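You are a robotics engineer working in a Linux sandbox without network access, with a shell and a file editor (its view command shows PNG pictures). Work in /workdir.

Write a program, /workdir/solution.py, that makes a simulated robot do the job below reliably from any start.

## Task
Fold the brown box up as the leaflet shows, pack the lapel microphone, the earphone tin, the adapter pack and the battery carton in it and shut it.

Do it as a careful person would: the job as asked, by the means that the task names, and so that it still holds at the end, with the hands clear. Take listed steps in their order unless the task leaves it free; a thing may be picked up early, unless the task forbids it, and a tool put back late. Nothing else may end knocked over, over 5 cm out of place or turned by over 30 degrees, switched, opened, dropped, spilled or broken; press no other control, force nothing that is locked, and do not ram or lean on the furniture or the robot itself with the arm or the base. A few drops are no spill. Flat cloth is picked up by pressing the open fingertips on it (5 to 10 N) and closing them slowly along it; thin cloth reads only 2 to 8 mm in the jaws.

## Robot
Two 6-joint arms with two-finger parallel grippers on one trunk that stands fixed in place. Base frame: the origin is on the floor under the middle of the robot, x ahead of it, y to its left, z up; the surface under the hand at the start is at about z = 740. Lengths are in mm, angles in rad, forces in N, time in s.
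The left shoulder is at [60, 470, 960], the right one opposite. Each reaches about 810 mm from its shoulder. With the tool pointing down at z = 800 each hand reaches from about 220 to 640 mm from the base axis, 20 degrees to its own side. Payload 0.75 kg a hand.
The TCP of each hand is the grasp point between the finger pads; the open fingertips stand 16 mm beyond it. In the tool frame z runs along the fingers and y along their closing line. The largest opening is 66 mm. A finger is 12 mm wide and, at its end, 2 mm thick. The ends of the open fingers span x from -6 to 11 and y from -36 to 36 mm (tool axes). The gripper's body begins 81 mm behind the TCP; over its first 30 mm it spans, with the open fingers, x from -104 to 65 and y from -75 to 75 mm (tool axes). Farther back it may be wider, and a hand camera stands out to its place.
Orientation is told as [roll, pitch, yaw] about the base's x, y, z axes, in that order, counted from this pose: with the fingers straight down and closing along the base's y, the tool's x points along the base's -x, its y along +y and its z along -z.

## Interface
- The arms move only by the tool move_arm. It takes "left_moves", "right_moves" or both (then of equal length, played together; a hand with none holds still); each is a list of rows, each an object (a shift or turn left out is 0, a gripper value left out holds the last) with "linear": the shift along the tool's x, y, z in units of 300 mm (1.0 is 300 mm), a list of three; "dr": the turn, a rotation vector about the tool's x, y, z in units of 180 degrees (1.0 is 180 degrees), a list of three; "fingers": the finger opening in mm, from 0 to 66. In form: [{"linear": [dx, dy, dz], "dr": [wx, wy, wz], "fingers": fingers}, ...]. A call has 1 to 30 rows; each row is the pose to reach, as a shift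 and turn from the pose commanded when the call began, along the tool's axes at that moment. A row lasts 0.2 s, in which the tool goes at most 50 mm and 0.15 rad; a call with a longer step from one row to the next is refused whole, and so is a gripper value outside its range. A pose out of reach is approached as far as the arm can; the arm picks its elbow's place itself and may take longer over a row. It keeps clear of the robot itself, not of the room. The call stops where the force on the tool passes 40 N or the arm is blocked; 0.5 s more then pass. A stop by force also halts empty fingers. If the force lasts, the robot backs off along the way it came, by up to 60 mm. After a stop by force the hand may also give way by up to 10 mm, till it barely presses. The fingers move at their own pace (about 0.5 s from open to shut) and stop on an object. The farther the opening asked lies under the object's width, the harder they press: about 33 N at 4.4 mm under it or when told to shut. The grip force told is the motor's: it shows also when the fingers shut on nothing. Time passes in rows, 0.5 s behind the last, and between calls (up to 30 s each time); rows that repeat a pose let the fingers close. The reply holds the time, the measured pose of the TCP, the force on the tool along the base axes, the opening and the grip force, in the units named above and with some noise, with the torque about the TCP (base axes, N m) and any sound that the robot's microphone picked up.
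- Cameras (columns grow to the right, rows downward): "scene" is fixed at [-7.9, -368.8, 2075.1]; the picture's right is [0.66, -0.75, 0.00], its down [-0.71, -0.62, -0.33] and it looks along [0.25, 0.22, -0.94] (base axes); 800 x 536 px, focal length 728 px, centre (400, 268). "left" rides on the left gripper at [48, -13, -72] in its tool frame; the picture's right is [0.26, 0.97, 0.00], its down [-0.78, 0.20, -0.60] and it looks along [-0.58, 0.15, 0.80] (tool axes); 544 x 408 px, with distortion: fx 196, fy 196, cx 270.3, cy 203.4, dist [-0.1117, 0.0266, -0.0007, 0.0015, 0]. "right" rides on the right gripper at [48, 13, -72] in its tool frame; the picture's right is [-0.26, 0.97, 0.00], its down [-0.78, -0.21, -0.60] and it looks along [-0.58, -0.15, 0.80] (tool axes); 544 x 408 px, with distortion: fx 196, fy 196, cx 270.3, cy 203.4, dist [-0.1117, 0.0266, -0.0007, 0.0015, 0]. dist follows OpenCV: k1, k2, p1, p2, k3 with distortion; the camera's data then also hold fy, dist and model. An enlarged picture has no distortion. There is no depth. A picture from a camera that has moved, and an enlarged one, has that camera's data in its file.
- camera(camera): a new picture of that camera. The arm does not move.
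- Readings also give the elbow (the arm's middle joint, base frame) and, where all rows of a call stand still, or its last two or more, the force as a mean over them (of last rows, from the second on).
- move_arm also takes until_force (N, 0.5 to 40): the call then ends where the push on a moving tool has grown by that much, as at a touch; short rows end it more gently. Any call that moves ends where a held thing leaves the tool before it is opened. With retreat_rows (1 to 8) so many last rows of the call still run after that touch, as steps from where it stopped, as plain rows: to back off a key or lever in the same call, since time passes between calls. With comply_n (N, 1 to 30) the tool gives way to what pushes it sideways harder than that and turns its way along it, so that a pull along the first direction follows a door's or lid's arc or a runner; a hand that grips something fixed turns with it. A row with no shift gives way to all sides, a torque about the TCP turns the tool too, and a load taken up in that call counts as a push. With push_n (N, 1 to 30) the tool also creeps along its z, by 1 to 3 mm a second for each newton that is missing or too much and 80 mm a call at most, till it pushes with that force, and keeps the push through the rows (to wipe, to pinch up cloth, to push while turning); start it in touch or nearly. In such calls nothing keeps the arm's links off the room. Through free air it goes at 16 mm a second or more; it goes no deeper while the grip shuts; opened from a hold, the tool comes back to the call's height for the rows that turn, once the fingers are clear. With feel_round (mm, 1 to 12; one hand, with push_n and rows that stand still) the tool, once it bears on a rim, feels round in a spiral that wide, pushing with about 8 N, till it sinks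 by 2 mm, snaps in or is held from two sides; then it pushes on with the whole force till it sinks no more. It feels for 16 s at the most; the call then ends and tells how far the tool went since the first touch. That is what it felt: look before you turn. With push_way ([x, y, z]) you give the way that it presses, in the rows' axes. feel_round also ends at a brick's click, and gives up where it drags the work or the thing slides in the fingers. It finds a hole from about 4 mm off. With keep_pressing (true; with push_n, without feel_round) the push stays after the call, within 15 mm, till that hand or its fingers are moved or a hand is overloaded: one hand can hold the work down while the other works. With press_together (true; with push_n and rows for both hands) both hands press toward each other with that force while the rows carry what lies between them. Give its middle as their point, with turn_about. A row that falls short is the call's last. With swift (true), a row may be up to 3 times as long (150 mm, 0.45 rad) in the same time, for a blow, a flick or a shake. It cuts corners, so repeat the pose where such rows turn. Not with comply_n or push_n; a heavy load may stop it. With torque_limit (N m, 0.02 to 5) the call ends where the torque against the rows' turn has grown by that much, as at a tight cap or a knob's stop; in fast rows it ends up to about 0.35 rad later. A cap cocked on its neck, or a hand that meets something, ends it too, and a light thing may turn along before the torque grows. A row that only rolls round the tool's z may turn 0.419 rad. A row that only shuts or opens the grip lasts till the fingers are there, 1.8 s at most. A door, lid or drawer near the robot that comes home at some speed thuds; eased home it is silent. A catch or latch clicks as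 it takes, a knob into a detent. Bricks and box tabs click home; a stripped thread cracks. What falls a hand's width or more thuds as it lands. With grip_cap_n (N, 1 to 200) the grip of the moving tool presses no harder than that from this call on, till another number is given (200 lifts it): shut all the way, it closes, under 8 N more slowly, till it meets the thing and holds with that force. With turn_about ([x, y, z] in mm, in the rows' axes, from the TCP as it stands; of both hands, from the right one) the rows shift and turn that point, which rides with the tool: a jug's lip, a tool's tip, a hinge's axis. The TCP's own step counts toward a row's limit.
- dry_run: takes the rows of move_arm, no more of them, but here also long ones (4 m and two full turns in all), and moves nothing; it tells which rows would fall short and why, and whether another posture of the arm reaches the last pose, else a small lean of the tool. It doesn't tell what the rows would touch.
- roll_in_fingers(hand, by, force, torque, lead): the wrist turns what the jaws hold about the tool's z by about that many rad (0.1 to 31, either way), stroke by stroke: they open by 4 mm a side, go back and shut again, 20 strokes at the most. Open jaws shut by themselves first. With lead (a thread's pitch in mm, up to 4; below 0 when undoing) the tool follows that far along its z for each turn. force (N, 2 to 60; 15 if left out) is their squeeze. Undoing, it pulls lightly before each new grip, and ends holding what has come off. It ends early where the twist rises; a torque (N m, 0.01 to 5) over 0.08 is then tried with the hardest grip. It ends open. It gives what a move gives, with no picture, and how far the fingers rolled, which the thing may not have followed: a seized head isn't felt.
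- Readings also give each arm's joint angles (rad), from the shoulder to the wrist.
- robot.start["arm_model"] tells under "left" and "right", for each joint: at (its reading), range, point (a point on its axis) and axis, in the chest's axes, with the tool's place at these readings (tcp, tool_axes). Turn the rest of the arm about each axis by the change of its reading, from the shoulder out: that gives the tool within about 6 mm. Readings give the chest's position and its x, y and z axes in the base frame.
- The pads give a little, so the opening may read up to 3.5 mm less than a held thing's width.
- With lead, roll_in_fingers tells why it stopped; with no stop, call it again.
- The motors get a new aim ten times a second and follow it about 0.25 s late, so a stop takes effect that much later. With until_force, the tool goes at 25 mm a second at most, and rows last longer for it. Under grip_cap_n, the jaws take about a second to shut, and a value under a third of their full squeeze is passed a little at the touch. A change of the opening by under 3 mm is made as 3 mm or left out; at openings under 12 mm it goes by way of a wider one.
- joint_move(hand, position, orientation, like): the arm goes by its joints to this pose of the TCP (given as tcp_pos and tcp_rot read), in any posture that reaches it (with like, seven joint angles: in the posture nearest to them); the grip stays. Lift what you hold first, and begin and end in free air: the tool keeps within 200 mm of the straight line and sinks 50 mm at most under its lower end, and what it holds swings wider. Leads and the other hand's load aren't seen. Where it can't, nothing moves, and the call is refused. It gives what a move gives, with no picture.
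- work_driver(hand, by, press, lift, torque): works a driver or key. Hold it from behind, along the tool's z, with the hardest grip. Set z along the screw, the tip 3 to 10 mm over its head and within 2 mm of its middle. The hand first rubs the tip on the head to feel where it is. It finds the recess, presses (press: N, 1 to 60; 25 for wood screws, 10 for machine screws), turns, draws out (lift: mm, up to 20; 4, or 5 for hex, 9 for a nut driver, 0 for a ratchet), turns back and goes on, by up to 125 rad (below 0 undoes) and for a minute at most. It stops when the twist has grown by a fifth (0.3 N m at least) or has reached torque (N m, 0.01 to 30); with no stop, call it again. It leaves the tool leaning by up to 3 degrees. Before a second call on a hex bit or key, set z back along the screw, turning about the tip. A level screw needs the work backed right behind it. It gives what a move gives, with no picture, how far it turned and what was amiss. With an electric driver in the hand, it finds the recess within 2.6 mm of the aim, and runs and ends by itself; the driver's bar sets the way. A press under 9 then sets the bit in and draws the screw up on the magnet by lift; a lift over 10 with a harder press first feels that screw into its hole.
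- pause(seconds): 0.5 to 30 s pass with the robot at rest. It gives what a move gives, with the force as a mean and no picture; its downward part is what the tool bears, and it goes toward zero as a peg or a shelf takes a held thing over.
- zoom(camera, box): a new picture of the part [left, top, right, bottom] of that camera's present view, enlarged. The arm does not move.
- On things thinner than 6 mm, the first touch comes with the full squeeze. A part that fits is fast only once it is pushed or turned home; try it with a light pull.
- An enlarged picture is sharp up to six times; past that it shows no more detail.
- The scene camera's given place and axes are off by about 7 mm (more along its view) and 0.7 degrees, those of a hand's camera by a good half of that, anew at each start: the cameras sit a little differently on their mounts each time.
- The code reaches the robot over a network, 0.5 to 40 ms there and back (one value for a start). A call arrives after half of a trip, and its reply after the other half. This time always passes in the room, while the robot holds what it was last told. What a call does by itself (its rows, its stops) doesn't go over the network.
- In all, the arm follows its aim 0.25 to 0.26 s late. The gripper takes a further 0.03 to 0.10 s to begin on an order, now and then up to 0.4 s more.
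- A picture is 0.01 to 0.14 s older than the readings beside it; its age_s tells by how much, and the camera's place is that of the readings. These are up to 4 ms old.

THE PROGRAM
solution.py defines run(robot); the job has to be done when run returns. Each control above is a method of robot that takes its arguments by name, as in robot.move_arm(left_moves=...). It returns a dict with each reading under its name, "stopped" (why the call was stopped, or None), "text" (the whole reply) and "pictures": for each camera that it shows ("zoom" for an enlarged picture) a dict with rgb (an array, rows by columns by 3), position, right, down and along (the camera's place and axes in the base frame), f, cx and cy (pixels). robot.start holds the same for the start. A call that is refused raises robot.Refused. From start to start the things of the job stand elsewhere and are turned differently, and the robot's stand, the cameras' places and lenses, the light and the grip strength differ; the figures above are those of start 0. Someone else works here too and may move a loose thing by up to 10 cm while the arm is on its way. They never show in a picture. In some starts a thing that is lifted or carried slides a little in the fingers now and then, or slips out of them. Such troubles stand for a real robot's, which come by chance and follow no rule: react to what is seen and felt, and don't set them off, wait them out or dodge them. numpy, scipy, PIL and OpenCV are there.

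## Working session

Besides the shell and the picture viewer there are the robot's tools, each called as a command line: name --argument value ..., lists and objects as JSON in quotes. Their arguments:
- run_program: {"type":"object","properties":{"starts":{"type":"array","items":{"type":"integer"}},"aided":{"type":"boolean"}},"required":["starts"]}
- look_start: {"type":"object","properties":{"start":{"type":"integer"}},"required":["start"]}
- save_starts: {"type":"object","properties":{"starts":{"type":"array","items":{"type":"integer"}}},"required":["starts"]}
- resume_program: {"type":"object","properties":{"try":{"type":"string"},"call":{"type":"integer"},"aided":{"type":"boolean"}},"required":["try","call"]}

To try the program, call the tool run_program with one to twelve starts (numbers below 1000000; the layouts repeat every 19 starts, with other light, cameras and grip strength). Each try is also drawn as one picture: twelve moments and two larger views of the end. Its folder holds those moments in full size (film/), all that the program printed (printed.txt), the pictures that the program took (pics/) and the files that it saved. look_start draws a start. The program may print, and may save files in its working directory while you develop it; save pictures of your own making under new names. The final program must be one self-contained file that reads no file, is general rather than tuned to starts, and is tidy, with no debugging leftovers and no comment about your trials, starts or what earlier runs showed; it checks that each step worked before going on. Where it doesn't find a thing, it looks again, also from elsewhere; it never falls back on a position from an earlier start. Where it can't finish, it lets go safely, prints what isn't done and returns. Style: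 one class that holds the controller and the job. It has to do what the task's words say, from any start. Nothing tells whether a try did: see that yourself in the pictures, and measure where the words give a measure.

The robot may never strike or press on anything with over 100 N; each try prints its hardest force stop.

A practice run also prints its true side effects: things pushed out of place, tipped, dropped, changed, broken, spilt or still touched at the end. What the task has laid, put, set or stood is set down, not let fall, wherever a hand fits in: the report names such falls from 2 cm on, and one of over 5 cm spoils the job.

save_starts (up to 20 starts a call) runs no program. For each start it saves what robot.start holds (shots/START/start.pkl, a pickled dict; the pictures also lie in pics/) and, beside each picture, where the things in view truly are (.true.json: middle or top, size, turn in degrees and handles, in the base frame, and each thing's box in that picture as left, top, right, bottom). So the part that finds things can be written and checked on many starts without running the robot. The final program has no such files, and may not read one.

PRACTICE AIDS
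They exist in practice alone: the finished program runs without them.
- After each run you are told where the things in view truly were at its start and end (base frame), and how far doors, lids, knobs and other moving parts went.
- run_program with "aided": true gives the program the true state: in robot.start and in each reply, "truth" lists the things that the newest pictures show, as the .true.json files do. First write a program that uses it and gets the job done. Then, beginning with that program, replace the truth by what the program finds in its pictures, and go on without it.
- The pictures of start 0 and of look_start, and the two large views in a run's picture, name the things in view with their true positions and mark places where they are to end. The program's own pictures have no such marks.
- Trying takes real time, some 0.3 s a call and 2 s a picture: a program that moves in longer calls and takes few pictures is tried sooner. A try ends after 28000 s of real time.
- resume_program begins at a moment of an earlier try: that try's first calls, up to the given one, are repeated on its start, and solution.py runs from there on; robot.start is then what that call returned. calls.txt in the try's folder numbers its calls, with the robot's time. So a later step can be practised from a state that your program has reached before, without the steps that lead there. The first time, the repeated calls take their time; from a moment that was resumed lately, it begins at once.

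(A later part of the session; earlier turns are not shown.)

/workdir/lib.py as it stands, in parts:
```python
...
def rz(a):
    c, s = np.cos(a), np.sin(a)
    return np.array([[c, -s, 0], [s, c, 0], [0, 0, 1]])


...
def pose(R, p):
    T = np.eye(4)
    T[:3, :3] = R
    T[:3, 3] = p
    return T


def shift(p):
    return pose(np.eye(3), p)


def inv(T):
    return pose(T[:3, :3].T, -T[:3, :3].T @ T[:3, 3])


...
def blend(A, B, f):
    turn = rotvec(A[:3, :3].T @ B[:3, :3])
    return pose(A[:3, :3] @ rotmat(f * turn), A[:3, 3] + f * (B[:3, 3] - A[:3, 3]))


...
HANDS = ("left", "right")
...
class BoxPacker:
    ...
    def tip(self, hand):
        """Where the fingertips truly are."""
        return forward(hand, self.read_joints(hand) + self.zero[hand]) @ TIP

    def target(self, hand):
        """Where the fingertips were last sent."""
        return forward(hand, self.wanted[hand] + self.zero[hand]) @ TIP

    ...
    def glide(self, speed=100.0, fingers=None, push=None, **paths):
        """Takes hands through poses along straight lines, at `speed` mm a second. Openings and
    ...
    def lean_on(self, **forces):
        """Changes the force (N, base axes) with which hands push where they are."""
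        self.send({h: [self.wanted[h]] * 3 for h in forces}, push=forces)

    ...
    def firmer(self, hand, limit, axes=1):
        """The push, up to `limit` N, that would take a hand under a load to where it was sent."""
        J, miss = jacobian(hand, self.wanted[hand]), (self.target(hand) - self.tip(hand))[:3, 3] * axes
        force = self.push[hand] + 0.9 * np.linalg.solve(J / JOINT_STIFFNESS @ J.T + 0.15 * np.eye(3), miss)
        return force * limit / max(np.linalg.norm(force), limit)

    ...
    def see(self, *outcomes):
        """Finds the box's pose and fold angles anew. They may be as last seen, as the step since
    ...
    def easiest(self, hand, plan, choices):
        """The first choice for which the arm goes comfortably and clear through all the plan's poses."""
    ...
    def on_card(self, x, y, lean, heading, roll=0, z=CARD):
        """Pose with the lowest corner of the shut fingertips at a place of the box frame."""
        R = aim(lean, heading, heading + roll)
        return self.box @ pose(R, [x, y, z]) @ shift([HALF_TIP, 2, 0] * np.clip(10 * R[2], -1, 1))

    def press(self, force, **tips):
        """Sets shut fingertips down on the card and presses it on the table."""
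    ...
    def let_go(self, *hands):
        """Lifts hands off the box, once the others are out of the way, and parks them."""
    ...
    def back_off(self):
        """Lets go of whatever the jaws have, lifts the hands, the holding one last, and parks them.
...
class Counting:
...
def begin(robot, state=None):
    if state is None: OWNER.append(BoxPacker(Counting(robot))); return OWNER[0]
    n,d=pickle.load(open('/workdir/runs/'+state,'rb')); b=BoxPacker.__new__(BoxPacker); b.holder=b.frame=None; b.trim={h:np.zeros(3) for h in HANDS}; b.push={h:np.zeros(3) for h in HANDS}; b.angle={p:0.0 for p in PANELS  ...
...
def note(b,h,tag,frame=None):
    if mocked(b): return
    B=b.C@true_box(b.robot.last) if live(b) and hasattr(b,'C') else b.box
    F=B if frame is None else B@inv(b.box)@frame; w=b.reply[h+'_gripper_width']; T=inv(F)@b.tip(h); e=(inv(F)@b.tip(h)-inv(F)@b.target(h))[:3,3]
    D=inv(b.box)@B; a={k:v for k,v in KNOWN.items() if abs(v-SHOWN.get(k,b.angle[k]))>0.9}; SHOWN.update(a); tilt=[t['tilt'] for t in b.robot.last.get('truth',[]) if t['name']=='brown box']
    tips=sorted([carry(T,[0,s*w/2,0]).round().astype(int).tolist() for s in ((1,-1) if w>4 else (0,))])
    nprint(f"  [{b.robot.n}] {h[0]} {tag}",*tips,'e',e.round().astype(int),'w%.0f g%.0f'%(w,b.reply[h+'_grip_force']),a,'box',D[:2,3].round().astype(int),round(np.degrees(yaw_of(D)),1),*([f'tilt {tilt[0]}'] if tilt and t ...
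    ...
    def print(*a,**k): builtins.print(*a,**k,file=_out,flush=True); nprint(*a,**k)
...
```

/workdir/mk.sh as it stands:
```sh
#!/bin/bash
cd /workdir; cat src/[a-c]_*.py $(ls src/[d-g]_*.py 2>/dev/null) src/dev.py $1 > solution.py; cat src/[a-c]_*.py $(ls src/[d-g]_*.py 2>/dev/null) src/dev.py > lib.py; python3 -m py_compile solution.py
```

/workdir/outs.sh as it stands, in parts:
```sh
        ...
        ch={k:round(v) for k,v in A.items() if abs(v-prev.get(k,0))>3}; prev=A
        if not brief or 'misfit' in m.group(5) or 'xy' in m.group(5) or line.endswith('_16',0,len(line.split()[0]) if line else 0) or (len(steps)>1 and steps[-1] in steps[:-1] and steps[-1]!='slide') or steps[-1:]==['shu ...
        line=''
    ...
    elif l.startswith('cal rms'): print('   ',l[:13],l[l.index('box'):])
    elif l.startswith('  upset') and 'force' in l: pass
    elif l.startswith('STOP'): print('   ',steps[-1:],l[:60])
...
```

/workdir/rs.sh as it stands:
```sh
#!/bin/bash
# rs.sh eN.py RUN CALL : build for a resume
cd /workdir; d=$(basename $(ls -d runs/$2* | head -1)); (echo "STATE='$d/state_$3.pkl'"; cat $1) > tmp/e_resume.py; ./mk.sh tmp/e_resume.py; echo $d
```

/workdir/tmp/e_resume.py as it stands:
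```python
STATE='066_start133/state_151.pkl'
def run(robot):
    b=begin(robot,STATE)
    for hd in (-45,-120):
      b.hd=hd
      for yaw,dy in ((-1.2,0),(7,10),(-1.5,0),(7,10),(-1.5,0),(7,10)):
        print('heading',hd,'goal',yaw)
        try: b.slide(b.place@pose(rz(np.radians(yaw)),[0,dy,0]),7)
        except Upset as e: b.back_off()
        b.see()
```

run_program --starts '[135,137,138,139,140,141,142,143,144,145,155,174]' --aided true

```text
start 135: the program ran to its end; ended at 1429 s after 832 calls; force stops 0; side effects: none; picture: runs/069_start135/film.png
truly, at the start (base frame, mm): brown box middle [436.0, 49.0, 741.0], turned 1.0 degrees; lapel microphone middle [528.0, -280.0, 754.0], turned -84.0 degrees; brown box inside top [436.0, 51.0, 743.0], turned 1.0 degrees; earphone tin middle [447.0, -283.0, 754.0], turned -87.0 degrees; adapter pack middle [372.0, -287.0, 754.0], turned -90.0 degrees; battery carton middle [305.0, -290.0, 753.0], turned -83.0 degrees; goods tray middle [420.0, -285.0, 745.0], turned -87.0 degrees; brown box inner wall middle [439.0, -122.0, 741.0], turned to 0.0 degrees (shut 90.0, open 0.0); brown box wall top middle [439.0, -95.0, 741.0], turned to -0.0 degrees (shut 90.0, open 0.0); brown box left front ear middle [317.0, -71.0, 741.0], turned to -0.0 degrees (shut 90.0, open 0.0); brown box left side middle [314.0, 47.0, 741.0], turned to 0.0 degrees (shut 90.0, open 0.0); brown box front wall middle [438.0, -67.0, 741.0], turned to -0.0 degrees (shut 90.0, open 0.0); brown box left back ear middle [312.0, 163.0, 741.0], turned to 0.0 degrees (shut 90.0, open 0.0); brown box right front ear middle [559.0, -66.0, 741.0], turned to -0.0 degrees (shut 90.0, open 0.0); brown box back wall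 middle [433.0, 166.0, 741.0], turned to -0.0 degrees (shut 90.0, open 0.0); brown box left lid wing middle [320.0, 278.0, 741.0], turned to 0.0 degrees (shut 90.0, open 0.0)
truly, at the end (base frame, mm): brown box middle [425.0, -56.0, 741.0], turned -2.0 degrees; brown box inside top [425.0, -55.0, 743.0], turned -2.0 degrees; goods tray middle [420.0, -285.0, 745.0], turned -87.0 degrees; brown box wall top middle [422.0, -145.0, 791.0], turned to 81.4 degrees (shut 90.0, open 0.0)
truly, parts that move: brown box inner wall turns from 90 (shut) to 0 (open) degrees: 0 at the start, -0.5 to 100.6 on the way, 97.6 at the end; brown box wall top turns from 90 (shut) to 0 (open) degrees: -0 at the start, -0 to 98 on the way, 81.4 at the end; brown box left front ear turns from 90 (shut) to 0 (open) degrees: -0 at the start, -73.1 to 144 on the way, 89.6 at the end; brown box left side turns from 90 (shut) to 0 (open) degrees: 0 at the start, 0 to 159.2 on the way, 89.9 at the end; brown box front wall turns from 90 (shut) to 0 (open) degrees: -0 at the start, -0.3 to 90.6 on the way, 89.5 at the end; brown box left back ear turns from 90 (shut) to 0 (open) degrees: 0 at the start, -73 to 146 on the way, 89.4 at the end; brown box right front ear turns from 90 (shut) to 0 (open) degrees: -0 at the start, -59.3 to 142.9 on the way, 89.6 at the end; brown box back wall turns from 90 (shut) to 0 (open) degrees: -0 at the start, -0.7 to 90.5 on the way, 87.5 at the end

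start 137: the program ran to its end; ended at 1524 s after 886 calls; force stops 2, the hardest at 40 N; side effects: none; picture: runs/069_start137/film.png
truly, at the start (base frame, mm): brown box middle [445.0, 37.0, 741.0], turned -2.0 degrees; lapel microphone middle [551.0, -291.0, 754.0], turned -91.0 degrees; brown box inside top [445.0, 38.0, 743.0], turned -2.0 degrees; earphone tin middle [470.0, -286.0, 754.0], turned -94.0 degrees; adapter pack middle [396.0, -281.0, 754.0], turned -97.0 degrees; battery carton middle [329.0, -276.0, 753.0], turned -90.0 degrees; brown box left side middle [324.0, 40.0, 741.0], turned to 0.0 degrees (shut 90.0, open 0.0); brown box left front ear middle [321.0, -77.0, 741.0], turned to -0.0 degrees (shut 90.0, open 0.0); brown box front wall middle [442.0, -80.0, 741.0], turned to -0.0 degrees (shut 90.0, open 0.0); goods tray middle [444.0, -284.0, 745.0], turned -94.0 degrees; brown box wall top middle [441.0, -107.0, 741.0], turned to -0.0 degrees (shut 90.0, open 0.0); brown box left back ear middle [328.0, 156.0, 741.0], turned to 0.0 degrees (shut 90.0, open 0.0); brown box inner wall middle [440.0, -135.0, 741.0], turned to 0.0 degrees (shut 90.0, open 0.0); brown box back wall middle [449.0, 153.0, 741.0], turned to -0.0 degrees (shut 90.0, open 0.0); brown box right side middle [566.0, 33.0, 741.0], turned to 0.0 degrees (shut 90.0, open 0.0); brown box right front ear middle [563.0, -84.0, 741.0], turned to -0.0 degrees (shut 90.0, open 0.0)
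truly, at the end (base frame, mm): brown box middle [424.0, -49.0, 741.0], turned 0.0 degrees; brown box inside top [424.0, -48.0, 743.0], turned 0.0 degrees; goods tray middle [444.0, -284.0, 745.0], turned -94.0 degrees
truly, parts that move: brown box left side turns from 90 (shut) to 0 (open) degrees: 0 at the start, 0 to 158.6 on the way, 89.9 at the end; brown box left front ear turns from 90 (shut) to 0 (open) degrees: -0 at the start, -70.9 to 144.9 on the way, 89.6 at the end; brown box front wall turns from 90 (shut) to 0 (open) degrees: -0 at the start, -0.3 to 90.6 on the way, 89.5 at the end; brown box wall top turns from 90 (shut) to 0 (open) degrees: -0 at the start, -0.1 to 98.3 on the way, 83.1 at the end; brown box left back ear turns from 90 (shut) to 0 (open) degrees: 0 at the start, -70.8 to 147.5 on the way, 89.4 at the end; brown box inner wall turns from 90 (shut) to 0 (open) degrees: 0 at the start, -0.3 to 109.4 on the way, 96 at the end; brown box back wall turns from 90 (shut) to 0 (open) degrees: -0 at the start, -0.1 to 90.5 on the way, 87.6 at the end; brown box right side turns from 90 (shut) to 0 (open) degrees: 0 at the start, 0 to 154.2 on the way, 89.8 at the end

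start 138: the program ran to its end; ended at 1476 s after 847 calls; force stops 1, the hardest at 40 N; side effects: none; picture: runs/069_start138/film.png
truly, at the start (base frame, mm): brown box middle [454.0, 42.0, 741.0], turned 6.0 degrees; lapel microphone middle [523.0, -265.0, 754.0], turned -86.0 degrees; brown box inside top [453.0, 44.0, 743.0], turned 6.0 degrees; earphone tin middle [442.0, -267.0, 754.0], turned -89.0 degrees; adapter pack middle [367.0, -269.0, 754.0], turned -92.0 degrees; battery carton middle [300.0, -270.0, 753.0], turned -85.0 degrees; brown box left side middle [333.0, 29.0, 741.0], turned to 0.0 degrees (shut 90.0, open 0.0); brown box left back ear middle [321.0, 144.0, 741.0], turned to 0.0 degrees (shut 90.0, open 0.0); brown box back wall middle [441.0, 157.0, 741.0], turned to -0.0 degrees (shut 90.0, open 0.0); brown box left front ear middle [346.0, -88.0, 741.0], turned to -0.0 degrees (shut 90.0, open 0.0); goods tray middle [415.0, -268.0, 745.0], turned -89.0 degrees; brown box front wall middle [466.0, -74.0, 741.0], turned to -0.0 degrees (shut 90.0, open 0.0); brown box left lid wing middle [318.0, 259.0, 741.0], turned to 0.0 degrees (shut 90.0, open 0.0); brown box wall top middle [469.0, -101.0, 741.0], turned to -0.0 degrees (shut 90.0, open 0.0); brown box lid middle [429.0, 268.0, 741.0], turned to 0.0 degrees (shut 90.0, open 0.0); brown box inner wall middle [472.0, -129.0, 741.0], turned to 0.0 degrees (shut 90.0, open 0.0)
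truly, at the end (base frame, mm): brown box middle [436.0, -51.0, 741.0], turned -1.0 degrees; lapel microphone middle [471.0, -77.0, 753.0], turned -91.0 degrees; brown box inside top [436.0, -50.0, 743.0], turned -1.0 degrees; goods tray middle [415.0, -268.0, 745.0], turned -89.0 degrees
truly, parts that move: brown box left side turns from 90 (shut) to 0 (open) degrees: 0 at the start, 0 to 152.8 on the way, 89.7 at the end; brown box left back ear turns from 90 (shut) to 0 (open) degrees: 0 at the start, -52 to 145.3 on the way, 89.4 at the end; brown box back wall turns from 90 (shut) to 0 (open) degrees: -0 at the start, -0.4 to 90.5 on the way, 87.6 at the end; brown box left front ear turns from 90 (shut) to 0 (open) degrees: -0 at the start, -52.1 to 143.8 on the way, 89.6 at the end; brown box front wall turns from 90 (shut) to 0 (open) degrees: -0 at the start, -0.3 to 90.6 on the way, 89.5 at the end; brown box left lid wing turns from 90 (shut) to 0 (open) degrees: 0 at the start, 0 to 151.2 on the way, 88.8 at the end; brown box wall top turns from 90 (shut) to 0 (open) degrees: -0 at the start, -0.3 to 97.4 on the way, 81.7 at the end; brown box lid turns from 90 (shut) to 0 (open) degrees: 0 at the start, -1.1 to 94.1 on the way, 94.1 at the end

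start 139: the program ran to its end; ended at 1443 s after 834 calls; force stops 0; side effects: none; picture: runs/069_start139/film.png
truly, at the start (base frame, mm): brown box middle [469.0, -11.0, 741.0], turned -10.0 degrees; lapel microphone middle [556.0, -283.0, 754.0], turned -93.0 degrees; brown box inside top [469.0, -9.0, 743.0], turned -10.0 degrees; earphone tin middle [476.0, -273.0, 754.0], turned -96.0 degrees; adapter pack middle [401.0, -265.0, 754.0], turned -99.0 degrees; battery carton middle [335.0, -257.0, 753.0], turned -92.0 degrees; goods tray middle [449.0, -270.0, 745.0], turned -96.0 degrees; brown box left side middle [349.0, 11.0, 741.0], turned to 0.0 degrees (shut 90.0, open 0.0); brown box inner wall middle [438.0, -180.0, 741.0], turned to 0.0 degrees (shut 90.0, open 0.0); brown box left back ear middle [370.0, 124.0, 741.0], turned to 0.0 degrees (shut 90.0, open 0.0); brown box left front ear middle [329.0, -105.0, 741.0], turned to -0.0 degrees (shut 90.0, open 0.0); brown box wall top middle [443.0, -153.0, 741.0], turned to -0.0 degrees (shut 90.0, open 0.0); brown box front wall middle [448.0, -125.0, 741.0], turned to -0.0 degrees (shut 90.0, open 0.0); brown box back wall middle [489.0, 104.0, 741.0], turned to -0.0 degrees (shut 90.0, open 0.0); brown box left lid wing middle [400.0, 236.0, 741.0], turned to 0.0 degrees (shut 90.0, open 0.0); brown box right front ear middle [567.0, -148.0, 741.0], turned to -0.0 degrees (shut 90.0, open 0.0)
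truly, at the end (base frame, mm): brown box middle [438.0, -55.0, 741.0], turned 1.0 degrees; brown box inside top [438.0, -54.0, 743.0], turned 1.0 degrees; goods tray middle [449.0, -270.0, 745.0], turned -96.0 degrees
truly, parts that move: brown box left side turns from 90 (shut) to 0 (open) degrees: 0 at the start, 0 to 159.1 on the way, 89.9 at the end; brown box inner wall turns from 90 (shut) to 0 (open) degrees: 0 at the start, -0.4 to 101.7 on the way, 97.7 at the end; brown box left back ear turns from 90 (shut) to 0 (open) degrees: 0 at the start, -72.9 to 145.6 on the way, 89.4 at the end; brown box left front ear turns from 90 (shut) to 0 (open) degrees: -0 at the start, -72.9 to 145.2 on the way, 89.6 at the end; brown box wall top turns from 90 (shut) to 0 (open) degrees: -0 at the start, -0 to 98.2 on the way, 81.3 at the end; brown box front wall turns from 90 (shut) to 0 (open) degrees: -0 at the start, -0.3 to 90.7 on the way, 89.5 at the end; brown box back wall turns from 90 (shut) to 0 (open) degrees: -0 at the start, -0.3 to 90.5 on the way, 87.6 at the end; brown box left lid wing turns from 90 (shut) to 0 (open) degrees: 0 at the start, 0 to 157.3 on the way, 89.7 at the end

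start 140: the program ran to its end; ended at 1535 s after 887 calls; force stops 0; side effects: none; picture: runs/069_start140/film.png
truly, at the start (base frame, mm): brown box middle [424.0, 43.0, 741.0], turned 14.0 degrees; lapel microphone middle [542.0, -299.0, 754.0], turned -96.0 degrees; brown box inside top [423.0, 45.0, 743.0], turned 14.0 degrees; earphone tin middle [462.0, -286.0, 754.0], turned -99.0 degrees; adapter pack middle [388.0, -274.0, 754.0], turned -102.0 degrees; battery carton middle [322.0, -263.0, 753.0], turned -95.0 degrees; goods tray middle [435.0, -282.0, 745.0], turned -99.0 degrees; brown box left side middle [306.0, 15.0, 741.0], turned to 0.0 degrees (shut 90.0, open 0.0); brown box left back ear middle [279.0, 127.0, 741.0], turned to 0.0 degrees (shut 90.0, open 0.0); brown box left front ear middle [334.0, -99.0, 741.0], turned to -0.0 degrees (shut 90.0, open 0.0); brown box inner wall middle [464.0, -123.0, 741.0], turned to 0.0 degrees (shut 90.0, open 0.0); brown box back wall middle [396.0, 156.0, 741.0], turned to -0.0 degrees (shut 90.0, open 0.0); brown box front wall middle [451.0, -70.0, 741.0], turned to -0.0 degrees (shut 90.0, open 0.0); brown box wall top middle [458.0, -97.0, 741.0], turned to -0.0 degrees (shut 90.0, open 0.0); brown box left lid wing middle [261.0, 241.0, 741.0], turned to 0.0 degrees (shut 90.0, open 0.0); brown box right side middle [541.0, 72.0, 741.0], turned to 0.0 degrees (shut 90.0, open 0.0)
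truly, at the end (base frame, mm): brown box middle [432.0, -55.0, 741.0], turned 0.0 degrees; lapel microphone middle [463.0, -83.0, 753.0], turned -90.0 degrees; brown box inside top [432.0, -54.0, 743.0], turned 0.0 degrees; goods tray middle [435.0, -282.0, 745.0], turned -99.0 degrees
truly, parts that move: brown box left side turns from 90 (shut) to 0 (open) degrees: 0 at the start, 0 to 152.9 on the way, 89.7 at the end; brown box left back ear turns from 90 (shut) to 0 (open) degrees: 0 at the start, -52.3 to 144.9 on the way, 89.4 at the end; brown box left front ear turns from 90 (shut) to 0 (open) degrees: -0 at the start, -52.3 to 144.5 on the way, 89.6 at the end; brown box inner wall turns from 90 (shut) to 0 (open) degrees: 0 at the start, -0.1 to 102.2 on the way, 96.7 at the end; brown box back wall turns from 90 (shut) to 0 (open) degrees: -0 at the start, -0.3 to 90.5 on the way, 87.5 at the end; brown box front wall turns from 90 (shut) to 0 (open) degrees: -0 at the start, -0.2 to 90.6 on the way, 89.5 at the end; brown box wall top turns from 90 (shut) to 0 (open) degrees: -0 at the start, -0.3 to 98.2 on the way, 82.4 at the end; brown box left lid wing turns from 90 (shut) to 0 (open) degrees: 0 at the start, 0 to 159.3 on the way, 90.1 at the end

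start 141: the program ran to its end; ended at 1375 s after 790 calls; force stops 0; side effects: none; picture: runs/069_start141/film.png
truly, at the start (base frame, mm): brown box middle [461.0, 8.0, 741.0], turned -3.0 degrees; lapel microphone middle [584.0, -334.0, 754.0], turned -99.0 degrees; brown box inside top [461.0, 10.0, 743.0], turned -3.0 degrees; earphone tin middle [505.0, -317.0, 754.0], turned -102.0 degrees; adapter pack middle [431.0, -301.0, 754.0], turned -105.0 degrees; battery carton middle [366.0, -287.0, 753.0], turned -98.0 degrees; brown box left side middle [340.0, 15.0, 741.0], turned to 0.0 degrees (shut 90.0, open 0.0); goods tray middle [478.0, -311.0, 745.0], turned -102.0 degrees; brown box left front ear middle [334.0, -103.0, 741.0], turned to -0.0 degrees (shut 90.0, open 0.0); brown box left back ear middle [346.0, 130.0, 741.0], turned to 0.0 degrees (shut 90.0, open 0.0); brown box front wall middle [455.0, -108.0, 741.0], turned to -0.0 degrees (shut 90.0, open 0.0); brown box inner wall middle [452.0, -163.0, 741.0], turned to 0.0 degrees (shut 90.0, open 0.0); brown box back wall middle [467.0, 125.0, 741.0], turned to -0.0 degrees (shut 90.0, open 0.0); brown box wall top middle [453.0, -136.0, 741.0], turned to -0.0 degrees (shut 90.0, open 0.0); brown box right side middle [582.0, 2.0, 741.0], turned to 0.0 degrees (shut 90.0, open 0.0); brown box left lid wing middle [362.0, 244.0, 741.0], turned to 0.0 degrees (shut 90.0, open 0.0)
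truly, at the end (base frame, mm): brown box middle [429.0, -52.0, 741.0], turned 3.0 degrees; brown box inside top [429.0, -50.0, 743.0], turned 3.0 degrees; goods tray middle [478.0, -311.0, 745.0], turned -102.0 degrees
truly, parts that move: brown box left side turns from 90 (shut) to 0 (open) degrees: 0 at the start, 0 to 158 on the way, 90 at the end; brown box left front ear turns from 90 (shut) to 0 (open) degrees: -0 at the start, -69.1 to 148.3 on the way, 89.6 at the end; brown box left back ear turns from 90 (shut) to 0 (open) degrees: 0 at the start, -69 to 146.4 on the way, 89.4 at the end; brown box front wall turns from 90 (shut) to 0 (open) degrees: -0 at the start, -0.3 to 90.7 on the way, 89.5 at the end; brown box inner wall turns from 90 (shut) to 0 (open) degrees: 0 at the start, -0.3 to 102.7 on the way, 97.4 at the end; brown box back wall turns from 90 (shut) to 0 (open) degrees: -0 at the start, -0.8 to 90.5 on the way, 87.6 at the end; brown box wall top turns from 90 (shut) to 0 (open) degrees: -0 at the start, -0.2 to 97.7 on the way, 81.7 at the end; brown box right side turns from 90 (shut) to 0 (open) degrees: 0 at the start, 0 to 158 on the way, 89.9 at the end

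start 142: the program ran to its end; ended at 1490 s after 874 calls; force stops 2, the hardest at 40 N; side effects: none; picture: runs/069_start142/film.png
truly, at the start (base frame, mm): brown box middle [476.0, 38.0, 741.0], turned 6.0 degrees; lapel microphone middle [539.0, -254.0, 754.0], turned -83.0 degrees; brown box inside top [476.0, 40.0, 743.0], turned 6.0 degrees; earphone tin middle [458.0, -260.0, 754.0], turned -86.0 degrees; adapter pack middle [383.0, -266.0, 754.0], turned -89.0 degrees; battery carton middle [317.0, -271.0, 753.0], turned -82.0 degrees; brown box left side middle [355.0, 25.0, 741.0], turned to 0.0 degrees (shut 90.0, open 0.0); brown box left back ear middle [343.0, 140.0, 741.0], turned to 0.0 degrees (shut 90.0, open 0.0); brown box left front ear middle [368.0, -92.0, 741.0], turned to -0.0 degrees (shut 90.0, open 0.0); goods tray middle [431.0, -263.0, 745.0], turned -86.0 degrees; brown box back wall middle [463.0, 154.0, 741.0], turned to -0.0 degrees (shut 90.0, open 0.0); brown box front wall middle [488.0, -77.0, 741.0], turned to -0.0 degrees (shut 90.0, open 0.0); brown box wall top middle [491.0, -105.0, 741.0], turned to -0.0 degrees (shut 90.0, open 0.0); brown box inner wall middle [494.0, -132.0, 741.0], turned to 0.0 degrees (shut 90.0, open 0.0); brown box left lid wing middle [341.0, 255.0, 741.0], turned to 0.0 degrees (shut 90.0, open 0.0); brown box right side middle [596.0, 51.0, 741.0], turned to 0.0 degrees (shut 90.0, open 0.0)
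truly, at the end (base frame, mm): brown box middle [431.0, -51.0, 741.0], turned 1.0 degrees; lapel microphone middle [464.0, -79.0, 753.0], turned -89.0 degrees; brown box inside top [431.0, -49.0, 743.0], turned 1.0 degrees; goods tray middle [431.0, -263.0, 745.0], turned -86.0 degrees
truly, parts that move: brown box left side turns from 90 (shut) to 0 (open) degrees: 0 at the start, 0 to 156.9 on the way, 89.8 at the end; brown box left back ear turns from 90 (shut) to 0 (open) degrees: 0 at the start, -65.4 to 147.2 on the way, 89.4 at the end; brown box left front ear turns from 90 (shut) to 0 (open) degrees: -0 at the start, -65.4 to 147.5 on the way, 89.6 at the end; brown box back wall turns from 90 (shut) to 0 (open) degrees: -0 at the start, -0.4 to 90.5 on the way, 87.6 at the end; brown box front wall turns from 90 (shut) to 0 (open) degrees: -0 at the start, -0.3 to 90.6 on the way, 89.5 at the end; brown box wall top turns from 90 (shut) to 0 (open) degrees: -0 at the start, -0 to 97.5 on the way, 80.5 at the end; brown box inner wall turns from 90 (shut) to 0 (open) degrees: 0 at the start, 0 to 109.2 on the way, 98.5 at the end; brown box left lid wing turns from 90 (shut) to 0 (open) degrees: 0 at the start, 0 to 158.2 on the way, 90.3 at the end

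start 143: the program ran to its end; ended at 1548 s after 885 calls; force stops 0; side effects: none; picture: runs/069_start143/film.png
truly, at the start (base frame, mm): brown box middle [467.0, 3.0, 741.0], turned 6.0 degrees; lapel microphone middle [480.0, -278.0, 754.0], turned -89.0 degrees; brown box inside top [467.0, 4.0, 743.0], turned 6.0 degrees; earphone tin middle [400.0, -275.0, 754.0], turned -92.0 degrees; adapter pack middle [325.0, -271.0, 754.0], turned -95.0 degrees; battery carton middle [258.0, -268.0, 753.0], turned -88.0 degrees; goods tray middle [373.0, -273.0, 745.0], turned -92.0 degrees; brown box left side middle [346.0, -10.0, 741.0], turned to 0.0 degrees (shut 90.0, open 0.0); brown box left back ear middle [335.0, 106.0, 741.0], turned to 0.0 degrees (shut 90.0, open 0.0); brown box back wall middle [455.0, 118.0, 741.0], turned to -0.0 degrees (shut 90.0, open 0.0); brown box left front ear middle [358.0, -126.0, 741.0], turned to -0.0 degrees (shut 90.0, open 0.0); brown box front wall middle [479.0, -113.0, 741.0], turned to -0.0 degrees (shut 90.0, open 0.0); brown box inner wall middle [484.0, -168.0, 741.0], turned to 0.0 degrees (shut 90.0, open 0.0); brown box left lid wing middle [333.0, 221.0, 741.0], turned to 0.0 degrees (shut 90.0, open 0.0); brown box wall top middle [481.0, -141.0, 741.0], turned to -0.0 degrees (shut 90.0, open 0.0); brown box lid middle [444.0, 229.0, 741.0], turned to 0.0 degrees (shut 90.0, open 0.0)
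truly, at the end (base frame, mm): brown box middle [431.0, -51.0, 741.0], turned 0.0 degrees; brown box inside top [431.0, -50.0, 743.0], turned 0.0 degrees; goods tray middle [373.0, -273.0, 745.0], turned -92.0 degrees
truly, parts that move: brown box left side turns from 90 (shut) to 0 (open) degrees: 0 at the start, 0 to 158.9 on the way, 89.9 at the end; brown box left back ear turns from 90 (shut) to 0 (open) degrees: 0 at the start, -72 to 148.6 on the way, 89.4 at the end; brown box back wall turns from 90 (shut) to 0 (open) degrees: -0 at the start, -0.4 to 90.5 on the way, 87.5 at the end; brown box left front ear turns from 90 (shut) to 0 (open) degrees: -0 at the start, -72 to 141.8 on the way, 89.6 at the end; brown box front wall turns from 90 (shut) to 0 (open) degrees: -0 at the start, -0.3 to 90.6 on the way, 89.5 at the end; brown box inner wall turns from 90 (shut) to 0 (open) degrees: 0 at the start, -0.4 to 102 on the way, 95.8 at the end; brown box left lid wing turns from 90 (shut) to 0 (open) degrees: 0 at the start, 0 to 155 on the way, 89.5 at the end; brown box wall top turns from 90 (shut) to 0 (open) degrees: -0 at the start, -0 to 98.3 on the way, 83.4 at the end

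start 144: the program ran to its end; ended at 1464 s after 835 calls; force stops 0; side effects: none; picture: runs/069_start144/film.png
truly, at the start (base frame, mm): brown box middle [405.0, 19.0, 741.0], turned -3.0 degrees; lapel microphone middle [550.0, -258.0, 754.0], turned -76.0 degrees; brown box inside top [405.0, 21.0, 743.0], turned -3.0 degrees; earphone tin middle [471.0, -274.0, 754.0], turned -79.0 degrees; adapter pack middle [397.0, -289.0, 754.0], turned -82.0 degrees; battery carton middle [332.0, -302.0, 753.0], turned -75.0 degrees; brown box left side middle [284.0, 25.0, 741.0], turned to 0.0 degrees (shut 90.0, open 0.0); brown box left front ear middle [278.0, -92.0, 741.0], turned to -0.0 degrees (shut 90.0, open 0.0); brown box left back ear middle [290.0, 141.0, 741.0], turned to 0.0 degrees (shut 90.0, open 0.0); brown box front wall middle [399.0, -97.0, 741.0], turned to -0.0 degrees (shut 90.0, open 0.0); brown box back wall middle [411.0, 135.0, 741.0], turned to -0.0 degrees (shut 90.0, open 0.0); goods tray middle [444.0, -280.0, 745.0], turned -79.0 degrees; brown box wall top middle [397.0, -125.0, 741.0], turned to -0.0 degrees (shut 90.0, open 0.0); brown box inner wall middle [395.0, -152.0, 741.0], turned to 0.0 degrees (shut 90.0, open 0.0); brown box right side middle [526.0, 12.0, 741.0], turned to 0.0 degrees (shut 90.0, open 0.0); brown box left lid wing middle [306.0, 255.0, 741.0], turned to 0.0 degrees (shut 90.0, open 0.0)
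truly, at the end (base frame, mm): brown box middle [421.0, -65.0, 741.0], turned 0.0 degrees; lapel microphone middle [456.0, -92.0, 753.0], turned -90.0 degrees; brown box inside top [421.0, -63.0, 743.0], turned 0.0 degrees; goods tray middle [444.0, -280.0, 745.0], turned -79.0 degrees; brown box wall top middle [421.0, -153.0, 791.0], turned to 81.4 degrees (shut 90.0, open 0.0)
truly, parts that move: brown box left side turns from 90 (shut) to 0 (open) degrees: 0 at the start, 0 to 157.1 on the way, 89.7 at the end; brown box left front ear turns from 90 (shut) to 0 (open) degrees: -0 at the start, -66.5 to 143 on the way, 89.6 at the end; brown box left back ear turns from 90 (shut) to 0 (open) degrees: 0 at the start, -66.5 to 148.8 on the way, 89.4 at the end; brown box front wall turns from 90 (shut) to 0 (open) degrees: -0 at the start, -0.3 to 90.6 on the way, 89.5 at the end; brown box back wall turns from 90 (shut) to 0 (open) degrees: -0 at the start, -0.7 to 90.5 on the way, 87.5 at the end; brown box wall top turns from 90 (shut) to 0 (open) degrees: -0 at the start, -0 to 98.1 on the way, 81.4 at the end; brown box inner wall turns from 90 (shut) to 0 (open) degrees: 0 at the start, -0.3 to 100.3 on the way, 97.7 at the end; brown box right side turns from 90 (shut) to 0 (open) degrees: 0 at the start, 0 to 158 on the way, 89.8 at the end

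start 145: the program ran to its end; ended at 1657 s after 949 calls; force stops 0; side effects: none; picture: runs/069_start145/film.png
truly, at the start (base frame, mm): brown box middle [471.0, 11.0, 741.0], turned 7.0 degrees; lapel microphone middle [641.0, -275.0, 754.0], turned -93.0 degrees; brown box inside top [471.0, 12.0, 743.0], turned 7.0 degrees; earphone tin middle [560.0, -267.0, 754.0], turned -96.0 degrees; adapter pack middle [486.0, -259.0, 754.0], turned -99.0 degrees; battery carton middle [419.0, -253.0, 753.0], turned -92.0 degrees; brown box left back ear middle [337.0, 112.0, 741.0], turned to 0.0 degrees (shut 90.0, open 0.0); brown box left side middle [351.0, -3.0, 741.0], turned to -0.0 degrees (shut 90.0, open 0.0); brown box back wall middle [458.0, 126.0, 741.0], turned to -0.0 degrees (shut 90.0, open 0.0); brown box left lid wing middle [334.0, 227.0, 741.0], turned to 0.0 degrees (shut 90.0, open 0.0); brown box left front ear middle [364.0, -120.0, 741.0], turned to -0.0 degrees (shut 90.0, open 0.0); goods tray middle [533.0, -264.0, 745.0], turned -96.0 degrees; brown box lid middle [445.0, 236.0, 741.0], turned to -0.0 degrees (shut 90.0, open 0.0); brown box front wall middle [484.0, -105.0, 741.0], turned to -0.0 degrees (shut 90.0, open 0.0); brown box wall top middle [488.0, -132.0, 741.0], turned to -0.0 degrees (shut 90.0, open 0.0); brown box right back ear middle [578.0, 140.0, 741.0], turned to 0.0 degrees (shut 90.0, open 0.0)
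truly, at the end (base frame, mm): brown box middle [448.0, -60.0, 741.0], turned -1.0 degrees; lapel microphone middle [479.0, -90.0, 753.0], turned -92.0 degrees; brown box inside top [448.0, -58.0, 743.0], turned -1.0 degrees; goods tray middle [534.0, -264.0, 745.0], turned -96.0 degrees
truly, parts that move: brown box left back ear turns from 90 (shut) to 0 (open) degrees: 0 at the start, -61.7 to 147.4 on the way, 89.4 at the end; brown box left side turns from 90 (shut) to 0 (open) degrees: -0 at the start, -0 to 155.6 on the way, 89.8 at the end; brown box back wall turns from 90 (shut) to 0 (open) degrees: -0 at the start, -0.3 to 90.5 on the way, 87.6 at the end; brown box left lid wing turns from 90 (shut) to 0 (open) degrees: 0 at the start, -0.1 to 159 on the way, 89.4 at the end; brown box left front ear turns from 90 (shut) to 0 (open) degrees: -0 at the start, -61.8 to 144.7 on the way, 89.6 at the end; brown box lid turns from 90 (shut) to 0 (open) degrees: -0 at the start, -1.2 to 94.6 on the way, 94.6 at the end; brown box front wall turns from 90 (shut) to 0 (open) degrees: -0 at the start, -0.2 to 90.6 on the way, 89.5 at the end; brown box wall top turns from 90 (shut) to 0 (open) degrees: -0 at the start, -0 to 98.4 on the way, 81.8 at the end

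start 155: the program ran to its end; ended at 1433 s after 831 calls; force stops 0; side effects: none; picture: runs/069_start155/film.png
truly, at the start (base frame, mm): brown box middle [486.0, 36.0, 741.0], turned -11.0 degrees; lapel microphone middle [630.0, -289.0, 754.0], turned -85.0 degrees; brown box inside top [487.0, 38.0, 743.0], turned -11.0 degrees; earphone tin middle [549.0, -292.0, 754.0], turned -88.0 degrees; adapter pack middle [474.0, -295.0, 754.0], turned -91.0 degrees; battery carton middle [407.0, -298.0, 753.0], turned -84.0 degrees; brown box left side middle [368.0, 59.0, 741.0], turned to 0.0 degrees (shut 90.0, open 0.0); brown box left front ear middle [345.0, -56.0, 741.0], turned to -0.0 degrees (shut 90.0, open 0.0); goods tray middle [522.0, -293.0, 745.0], turned -88.0 degrees; brown box left back ear middle [390.0, 173.0, 741.0], turned to 0.0 degrees (shut 90.0, open 0.0); brown box front wall middle [464.0, -78.0, 741.0], turned to -0.0 degrees (shut 90.0, open 0.0); brown box wall top middle [459.0, -106.0, 741.0], turned to -0.0 degrees (shut 90.0, open 0.0); brown box inner wall middle [454.0, -133.0, 741.0], turned to 0.0 degrees (shut 90.0, open 0.0); brown box back wall middle [509.0, 150.0, 741.0], turned to -0.0 degrees (shut 90.0, open 0.0); brown box left lid wing middle [421.0, 283.0, 741.0], turned to 0.0 degrees (shut 90.0, open 0.0); brown box right side middle [605.0, 13.0, 741.0], turned to 0.0 degrees (shut 90.0, open 0.0)
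truly, at the end (base frame, mm): brown box middle [450.0, -59.0, 741.0], turned -1.0 degrees; brown box inside top [450.0, -58.0, 743.0], turned -1.0 degrees; goods tray middle [522.0, -293.0, 745.0], turned -88.0 degrees
truly, parts that move: brown box left side turns from 90 (shut) to 0 (open) degrees: 0 at the start, 0 to 154.9 on the way, 89.8 at the end; brown box left front ear turns from 90 (shut) to 0 (open) degrees: -0 at the start, -58.7 to 141.9 on the way, 89.6 at the end; brown box left back ear turns from 90 (shut) to 0 (open) degrees: 0 at the start, -58.7 to 147.5 on the way, 89.4 at the end; brown box front wall turns from 90 (shut) to 0 (open) degrees: -0 at the start, -0.3 to 91.5 on the way, 89.5 at the end; brown box wall top turns from 90 (shut) to 0 (open) degrees: -0 at the start, -0 to 98 on the way, 80.6 at the end; brown box inner wall turns from 90 (shut) to 0 (open) degrees: 0 at the start, -0.2 to 109 on the way, 98.4 at the end; brown box back wall turns from 90 (shut) to 0 (open) degrees: -0 at the start, -0.1 to 90.5 on the way, 87.5 at the end; brown box left lid wing turns from 90 (shut) to 0 (open) degrees: 0 at the start, 0 to 150.1 on the way, 87.7 at the end

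start 174: the program ran to its end; ended at 1421 s after 826 calls; force stops 0; side effects: none; picture: runs/069_start174/film.png
truly, at the start (base frame, mm): brown box middle [486.0, 36.0, 741.0], turned -11.0 degrees; lapel microphone middle [630.0, -289.0, 754.0], turned -85.0 degrees; brown box inside top [487.0, 38.0, 743.0], turned -11.0 degrees; earphone tin middle [549.0, -292.0, 754.0], turned -88.0 degrees; adapter pack middle [474.0, -295.0, 754.0], turned -91.0 degrees; battery carton middle [407.0, -298.0, 753.0], turned -84.0 degrees; goods tray middle [522.0, -293.0, 745.0], turned -88.0 degrees; brown box left side middle [368.0, 59.0, 741.0], turned to 0.0 degrees (shut 90.0, open 0.0); brown box left front ear middle [345.0, -56.0, 741.0], turned to -0.0 degrees (shut 90.0, open 0.0); brown box left back ear middle [390.0, 173.0, 741.0], turned to 0.0 degrees (shut 90.0, open 0.0); brown box inner wall middle [454.0, -133.0, 741.0], turned to 0.0 degrees (shut 90.0, open 0.0); brown box wall top middle [459.0, -106.0, 741.0], turned to -0.0 degrees (shut 90.0, open 0.0); brown box front wall middle [464.0, -78.0, 741.0], turned to -0.0 degrees (shut 90.0, open 0.0); brown box back wall middle [509.0, 150.0, 741.0], turned to -0.0 degrees (shut 90.0, open 0.0); brown box left lid wing middle [421.0, 283.0, 741.0], turned to 0.0 degrees (shut 90.0, open 0.0); brown box right front ear middle [583.0, -103.0, 741.0], turned to -0.0 degrees (shut 90.0, open 0.0)
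truly, at the end (base frame, mm): brown box middle [450.0, -61.0, 741.0], turned 0.0 degrees; brown box inside top [450.0, -60.0, 743.0], turned 0.0 degrees; goods tray middle [522.0, -293.0, 745.0], turned -88.0 degrees
truly, parts that move: brown box left side turns from 90 (shut) to 0 (open) degrees: 0 at the start, 0 to 158.3 on the way, 89.8 at the end; brown box left front ear turns from 90 (shut) to 0 (open) degrees: -0 at the start, -70 to 142.6 on the way, 89.6 at the end; brown box left back ear turns from 90 (shut) to 0 (open) degrees: 0 at the start, -69.9 to 146.1 on the way, 89.4 at the end; brown box inner wall turns from 90 (shut) to 0 (open) degrees: 0 at the start, -0.3 to 99.8 on the way, 96.4 at the end; brown box wall top turns from 90 (shut) to 0 (open) degrees: -0 at the start, -0 to 97.4 on the way, 82.7 at the end; brown box front wall turns from 90 (shut) to 0 (open) degrees: -0 at the start, -0.3 to 90.6 on the way, 89.5 at the end; brown box back wall turns from 90 (shut) to 0 (open) degrees: -0 at the start, -0.2 to 90.5 on the way, 87.5 at the end; brown box left lid wing turns from 90 (shut) to 0 (open) degrees: 0 at the start, 0 to 149.8 on the way, 88.3 at the end
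```

```bash
cd /workdir && sed -i "s/elif l.startswith('  upset') and 'force' in l: pass/elif l.startswith(('  upset','Backing')) and 'force' in l: pass/; s/line.endswith('_16',0/line.endswith('_18',0/" outs.sh && ./outs.sh 12 b | grep -v "cal rms\|study battery\|find .* battery"; grep -h -B6 "STOP" runs/069*/notes.txt | grep -v SEE | cut -c1-200 | sed 's/the force on the tool passed its limit at 40 N (the readings are from after the stop); the commanded pose is now the measured one//'
```

```text
== runs/069_start135
  shut 781 -> 423 -55 -2.0 {back wall: 87, lid: 97, flap: 87} 
    The box is folded, packed and shut.
  steps 29 slides 4
== runs/069_start137
    [slide] STOP 283 stopped in row 4 (left hand): the force on the tool
    [slide] STOP 303 stopped in row 4 (left hand): the force on the tool
  fold_rim_near_wing 620 -> 418 -63 -3.5 {near wing: 94} TRUE {flap: 13}
  shut 836 -> 428 -55 -0.4 {back wall: 88, lid: 96, flap: 87} 
    The box is folded, packed and shut.
  steps 32 slides 6
== runs/069_start138
    [prise_rim_far_wing_16] STOP 484 stopped in row 13 (right hand): the force on the to
  prise_rim_far_wing_18 493 -> 435 -43 6.4 {far wing: 23} 
  shut 795 -> 437 -51 -1.0 {back wall: 88, lid: 96, flap: 87} 
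    The box is folded, packed and shut.
  steps 30 slides 4
== runs/069_start139
  shut 782 -> 434 -55 0.6 {back wall: 88, lid: 96, flap: 56} TRUE {flap: 85}
    The box is folded, packed and shut.
  steps 30 slides 4
== runs/069_start140
  fold_rim_near_wing 608 -> 429 -54 -0.2 {near wing: 94} 
     find 807 adapter pack scene 1.34 [-44. -28.] 166 (TRUE, [-36.0, -29.0, 13.0], 0)
      study adapter pack 0.65 0.41 [[-1.0, 0.0, 0.0, -35.91], [-0.0, -1.0, 0.0, -28.64], [0.0, 0.0, 1.0, 13.5]]
     find 829 adapter pack scene 1.36 [-44. -27.] 165 (TRUE, [-36.0, -29.0, 13.0], 0)
      study adapter pack 0.63 0.39 [[-1.0, 0.0, 0.0, -36.11], [-0.0, -1.0, 0.0, -28.5], [0.0, 0.0, 1.0, 13.5]]
  shut 838 -> 428 -56 -0.3 {back wall: 88, lid: 97, flap: 87} TRUE {near back ear: 89}
    The box is folded, packed and shut.
  steps 30 slides 4
== runs/069_start141
  shut 737 -> 432 -55 2.7 {back wall: 88, lid: 96, flap: 87} 
    The box is folded, packed and shut.
  steps 28 slides 3
== runs/069_start142
    [slide] STOP 179 stopped in row 3 (left hand): the force on the tool
    [prise_rim_far_wing_14] STOP 493 stopped in row 16 (right hand): the force on the to
  fold_rim_near_wing 627 -> 428 -54 0.9 {near wing: 94} TRUE {flap: 12}
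  shut 821 -> 428 -52 0.5 {back wall: 88, lid: 97, flap: 87} 
    The box is folded, packed and shut.
  steps 31 slides 5
== runs/069_start143
     find 810 adapter pack hand 1.15 [-46. -29.] 176 (TRUE, [-36.0, -31.0, 13.0], 0)
      study adapter pack 0.84 0.81 [[1.0, -0.01, 0.0, -35.91], [0.01, 1.0, 0.0, -29.27], [0.0, 0.0, 1.0, 13.5]]
      study adapter pack 0.62 0.6 [[1.0, 0.01, 0.0, -36.83], [-0.01, 1.0, 0.0, -28.88], [0.0, 0.0, 1.0, 13.5]]
  shut 834 -> 431 -48 0.6 {back wall: 88, lid: 96, flap: 87} 
    The box is folded, packed and shut.
  steps 31 slides 5
== runs/069_start144
  shut 783 -> 419 -61 0.6 {back wall: 87, lid: 97, flap: 87} 
    The box is folded, packed and shut.
  steps 30 slides 4
== runs/069_start145
  fold_side_near 181 -> 442 92 -1.0 {near side: 92, near front ear: -35, near back ear: -34} TRUE {far side: 22}
  fold_side_far 241 -> 440 97 2.0 {far side: 94, far front ear: -38, far back ear: -37} 
  fold_rim_near_wing 673 -> 428 -59 1.9 {near wing: 95} 
    Backing off: a finger has come down on the lapel microphone
  fetch_lapel_microphone 850 -> 447 -54 -0.4  
  shut 897 -> 445 -56 -0.5 {back wall: 88, lid: 97, flap: 87} 
    The box is folded, packed and shut.
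  steps 35 slides 5
== runs/069_start155
  shut 784 -> 451 -58 -0.4 {back wall: 88, lid: 97, flap: 87} 
    The box is folded, packed and shut.
  steps 30 slides 5
== runs/069_start174
     find 727 lapel microphone hand 0.15 [ 178. -234.] 6 (TRUE, [182.0, -229.0, 14.0], 0)
  shut 774 -> 452 -58 -0.0 {back wall: 88, lid: 96, flap: 87} 
    The box is folded, packed and shut.
  steps 30 slides 5
  [267] l held [74, 58, 23] [101, 58, 23] e [3 2 2] w27 g0 {'far back ear': 147.3} box [1 0] 0.3
  [268] l back [66, 111, 23] [115, 111, 23] e [3 0 3] w48 g0 {'far side': 87.3, 'far back ear': 87.5} box [1 0] 0.2
STEP slide 274
  easiest left 12 25.7
  easiest right 24 2.1
STOP 283 stopped in row 4 (left hand):  ('left', [17, 30, 112, 12, 45, 
Backing off: stopped in row 4 (left hand): 
STEP slide 294
  easiest left 12 26.7
  easiest right 24 2.2
STOP 303 stopped in row 4 (left hand):  ('left', [16, 31, 110, 10, 46, 
--
  [463] l open [-6, 3, 3] [24, 2, 17] e [-4  4 -3] w33 g0 {} box [ 0 -1] 1.2
STEP prise_rim_far_wing_16 470
  easiest right (32, np.int64(85)) 14.7
  easiest left (1, 0, 0) 5.6
  [483] l shut [-1.5, 4.3, 25.0] [-13, 2, 1] [40, 2, -1] e [-1  0  0] w54 g13 {'wall top': 81.2} box [ 1 -2] -0.5
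STOP 484 stopped in row 13 (right hand):  ('left', [33, 45, 79, -13, 45
--
  [164] l held [-85, 7, 33] [-21, 1, 17] e [ 2  6 -1] w66 g1 {'far side': 152.3, 'far back ear': -46.0, 'far front ear': -50.4} box [-3 -1] 3.5
  [165] l back [-36, -2, 55] [27, -6, 38] e [3 0 2] w66 g0 {'far side': 90.6, 'far back ear': -23.9, 'far front ear': -26.0} box [-3 -1] 3.6
STEP slide 171
  easiest left 12 24.1
  easiest right 24 1.8
STOP 179 stopped in row 3 (left hand):  ('left', [14, 28, 116, 21, 42, 
--
  [468] l open [-1, 1, 2] [38, 1, 21] e [ 7  1 -1] w43 g0 {'near wing': 11.5} box [-1 -2] -0.9
STEP prise_rim_far_wing_14 475
  easiest right (32, np.int64(85)) 13.8
  easiest left (1, 0, 0) 4.3
  [492] l shut [-8.0, 7.2, 25.4] [-16, 0, 1] [41, 0, -1] e [-4 -1  0] w58 g13 {} box [0 0] -0.3
STOP 493 stopped in row 16 (right hand):  ('left', [34, 44, 81, -14, 42
```

```bash
cd /workdir && cat > e21.py <<'E'
def slide2(self, goal, weight):
        motion, tips = goal @ inv(self.box), {}
        for hand, x, y, heading, roll in [("left", 0, 250, -120, 0), ("right", -30, -10, 75, 180)]:
            def plan(lean):
                return [shift([0, 0, z]) @ M @ self.on_card(x, y, lean, heading, roll) for M in (np.eye(4), motion) for z in (0, 110)]

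            tips[hand] = plan(self.easiest(hand, plan, range(12, 40, 3)))[0]
        self.press(weight, **tips)
        tips = {h: shift((self.tip(h) - T)[:3, 3] * [1, 1, 0]) @ T for h, T in tips.items()}
        ways = {h: (motion @ T - T)[:3, 3] for h, T in tips.items()}
        self.lean_on(**{h: weight * (0.6 * way / (np.linalg.norm(way) + 2) - [0, 0, 1]) for h, way in ways.items()})
        steps = int(max(map(np.linalg.norm, ways.values())) / 12) + 1
        for f in np.minimum(np.arange(1, steps + 4) / steps, 1):
            self.glide(speed=40, **{h: blend(self.box, goal, f) @ inv(self.box) @ T for h, T in tips.items()})
            self.note("left", f"slid {self.push['left'].round()} {self.reply['left_wrist_force']}"), self.note("right", f"slid {self.push['right'].round()} {self.reply['right_wrist_force']}")
            if max(np.linalg.norm((self.tip(h) - self.target(h))[:2, 3]) for h in HANDS) > 3:
                self.lean_on(**{h: [*self.firmer(h, weight + 8, [1, 1, 0])[:2], -weight] for h in HANDS})
        self.box = goal
        self.let_go(*HANDS)
def run(robot):
    b=begin(robot,STATE)
    for f in (BoxPacker.slide,slide2):
      for yaw,dy in ((-1.5,0),(9,0),(-1.5,0),(9,0),(-1.5,0),(0,-140),(7,0)):
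        print('heading',f.__name__,'goal',yaw,dy)
        try: f(b,b.place@pose(rz(np.radians(yaw)),[0,dy,0]),7)
        except Upset as e: b.back_off()
        b.see()
E
./rs.sh e21.py 069_start137 274
```

```text
069_start137
```

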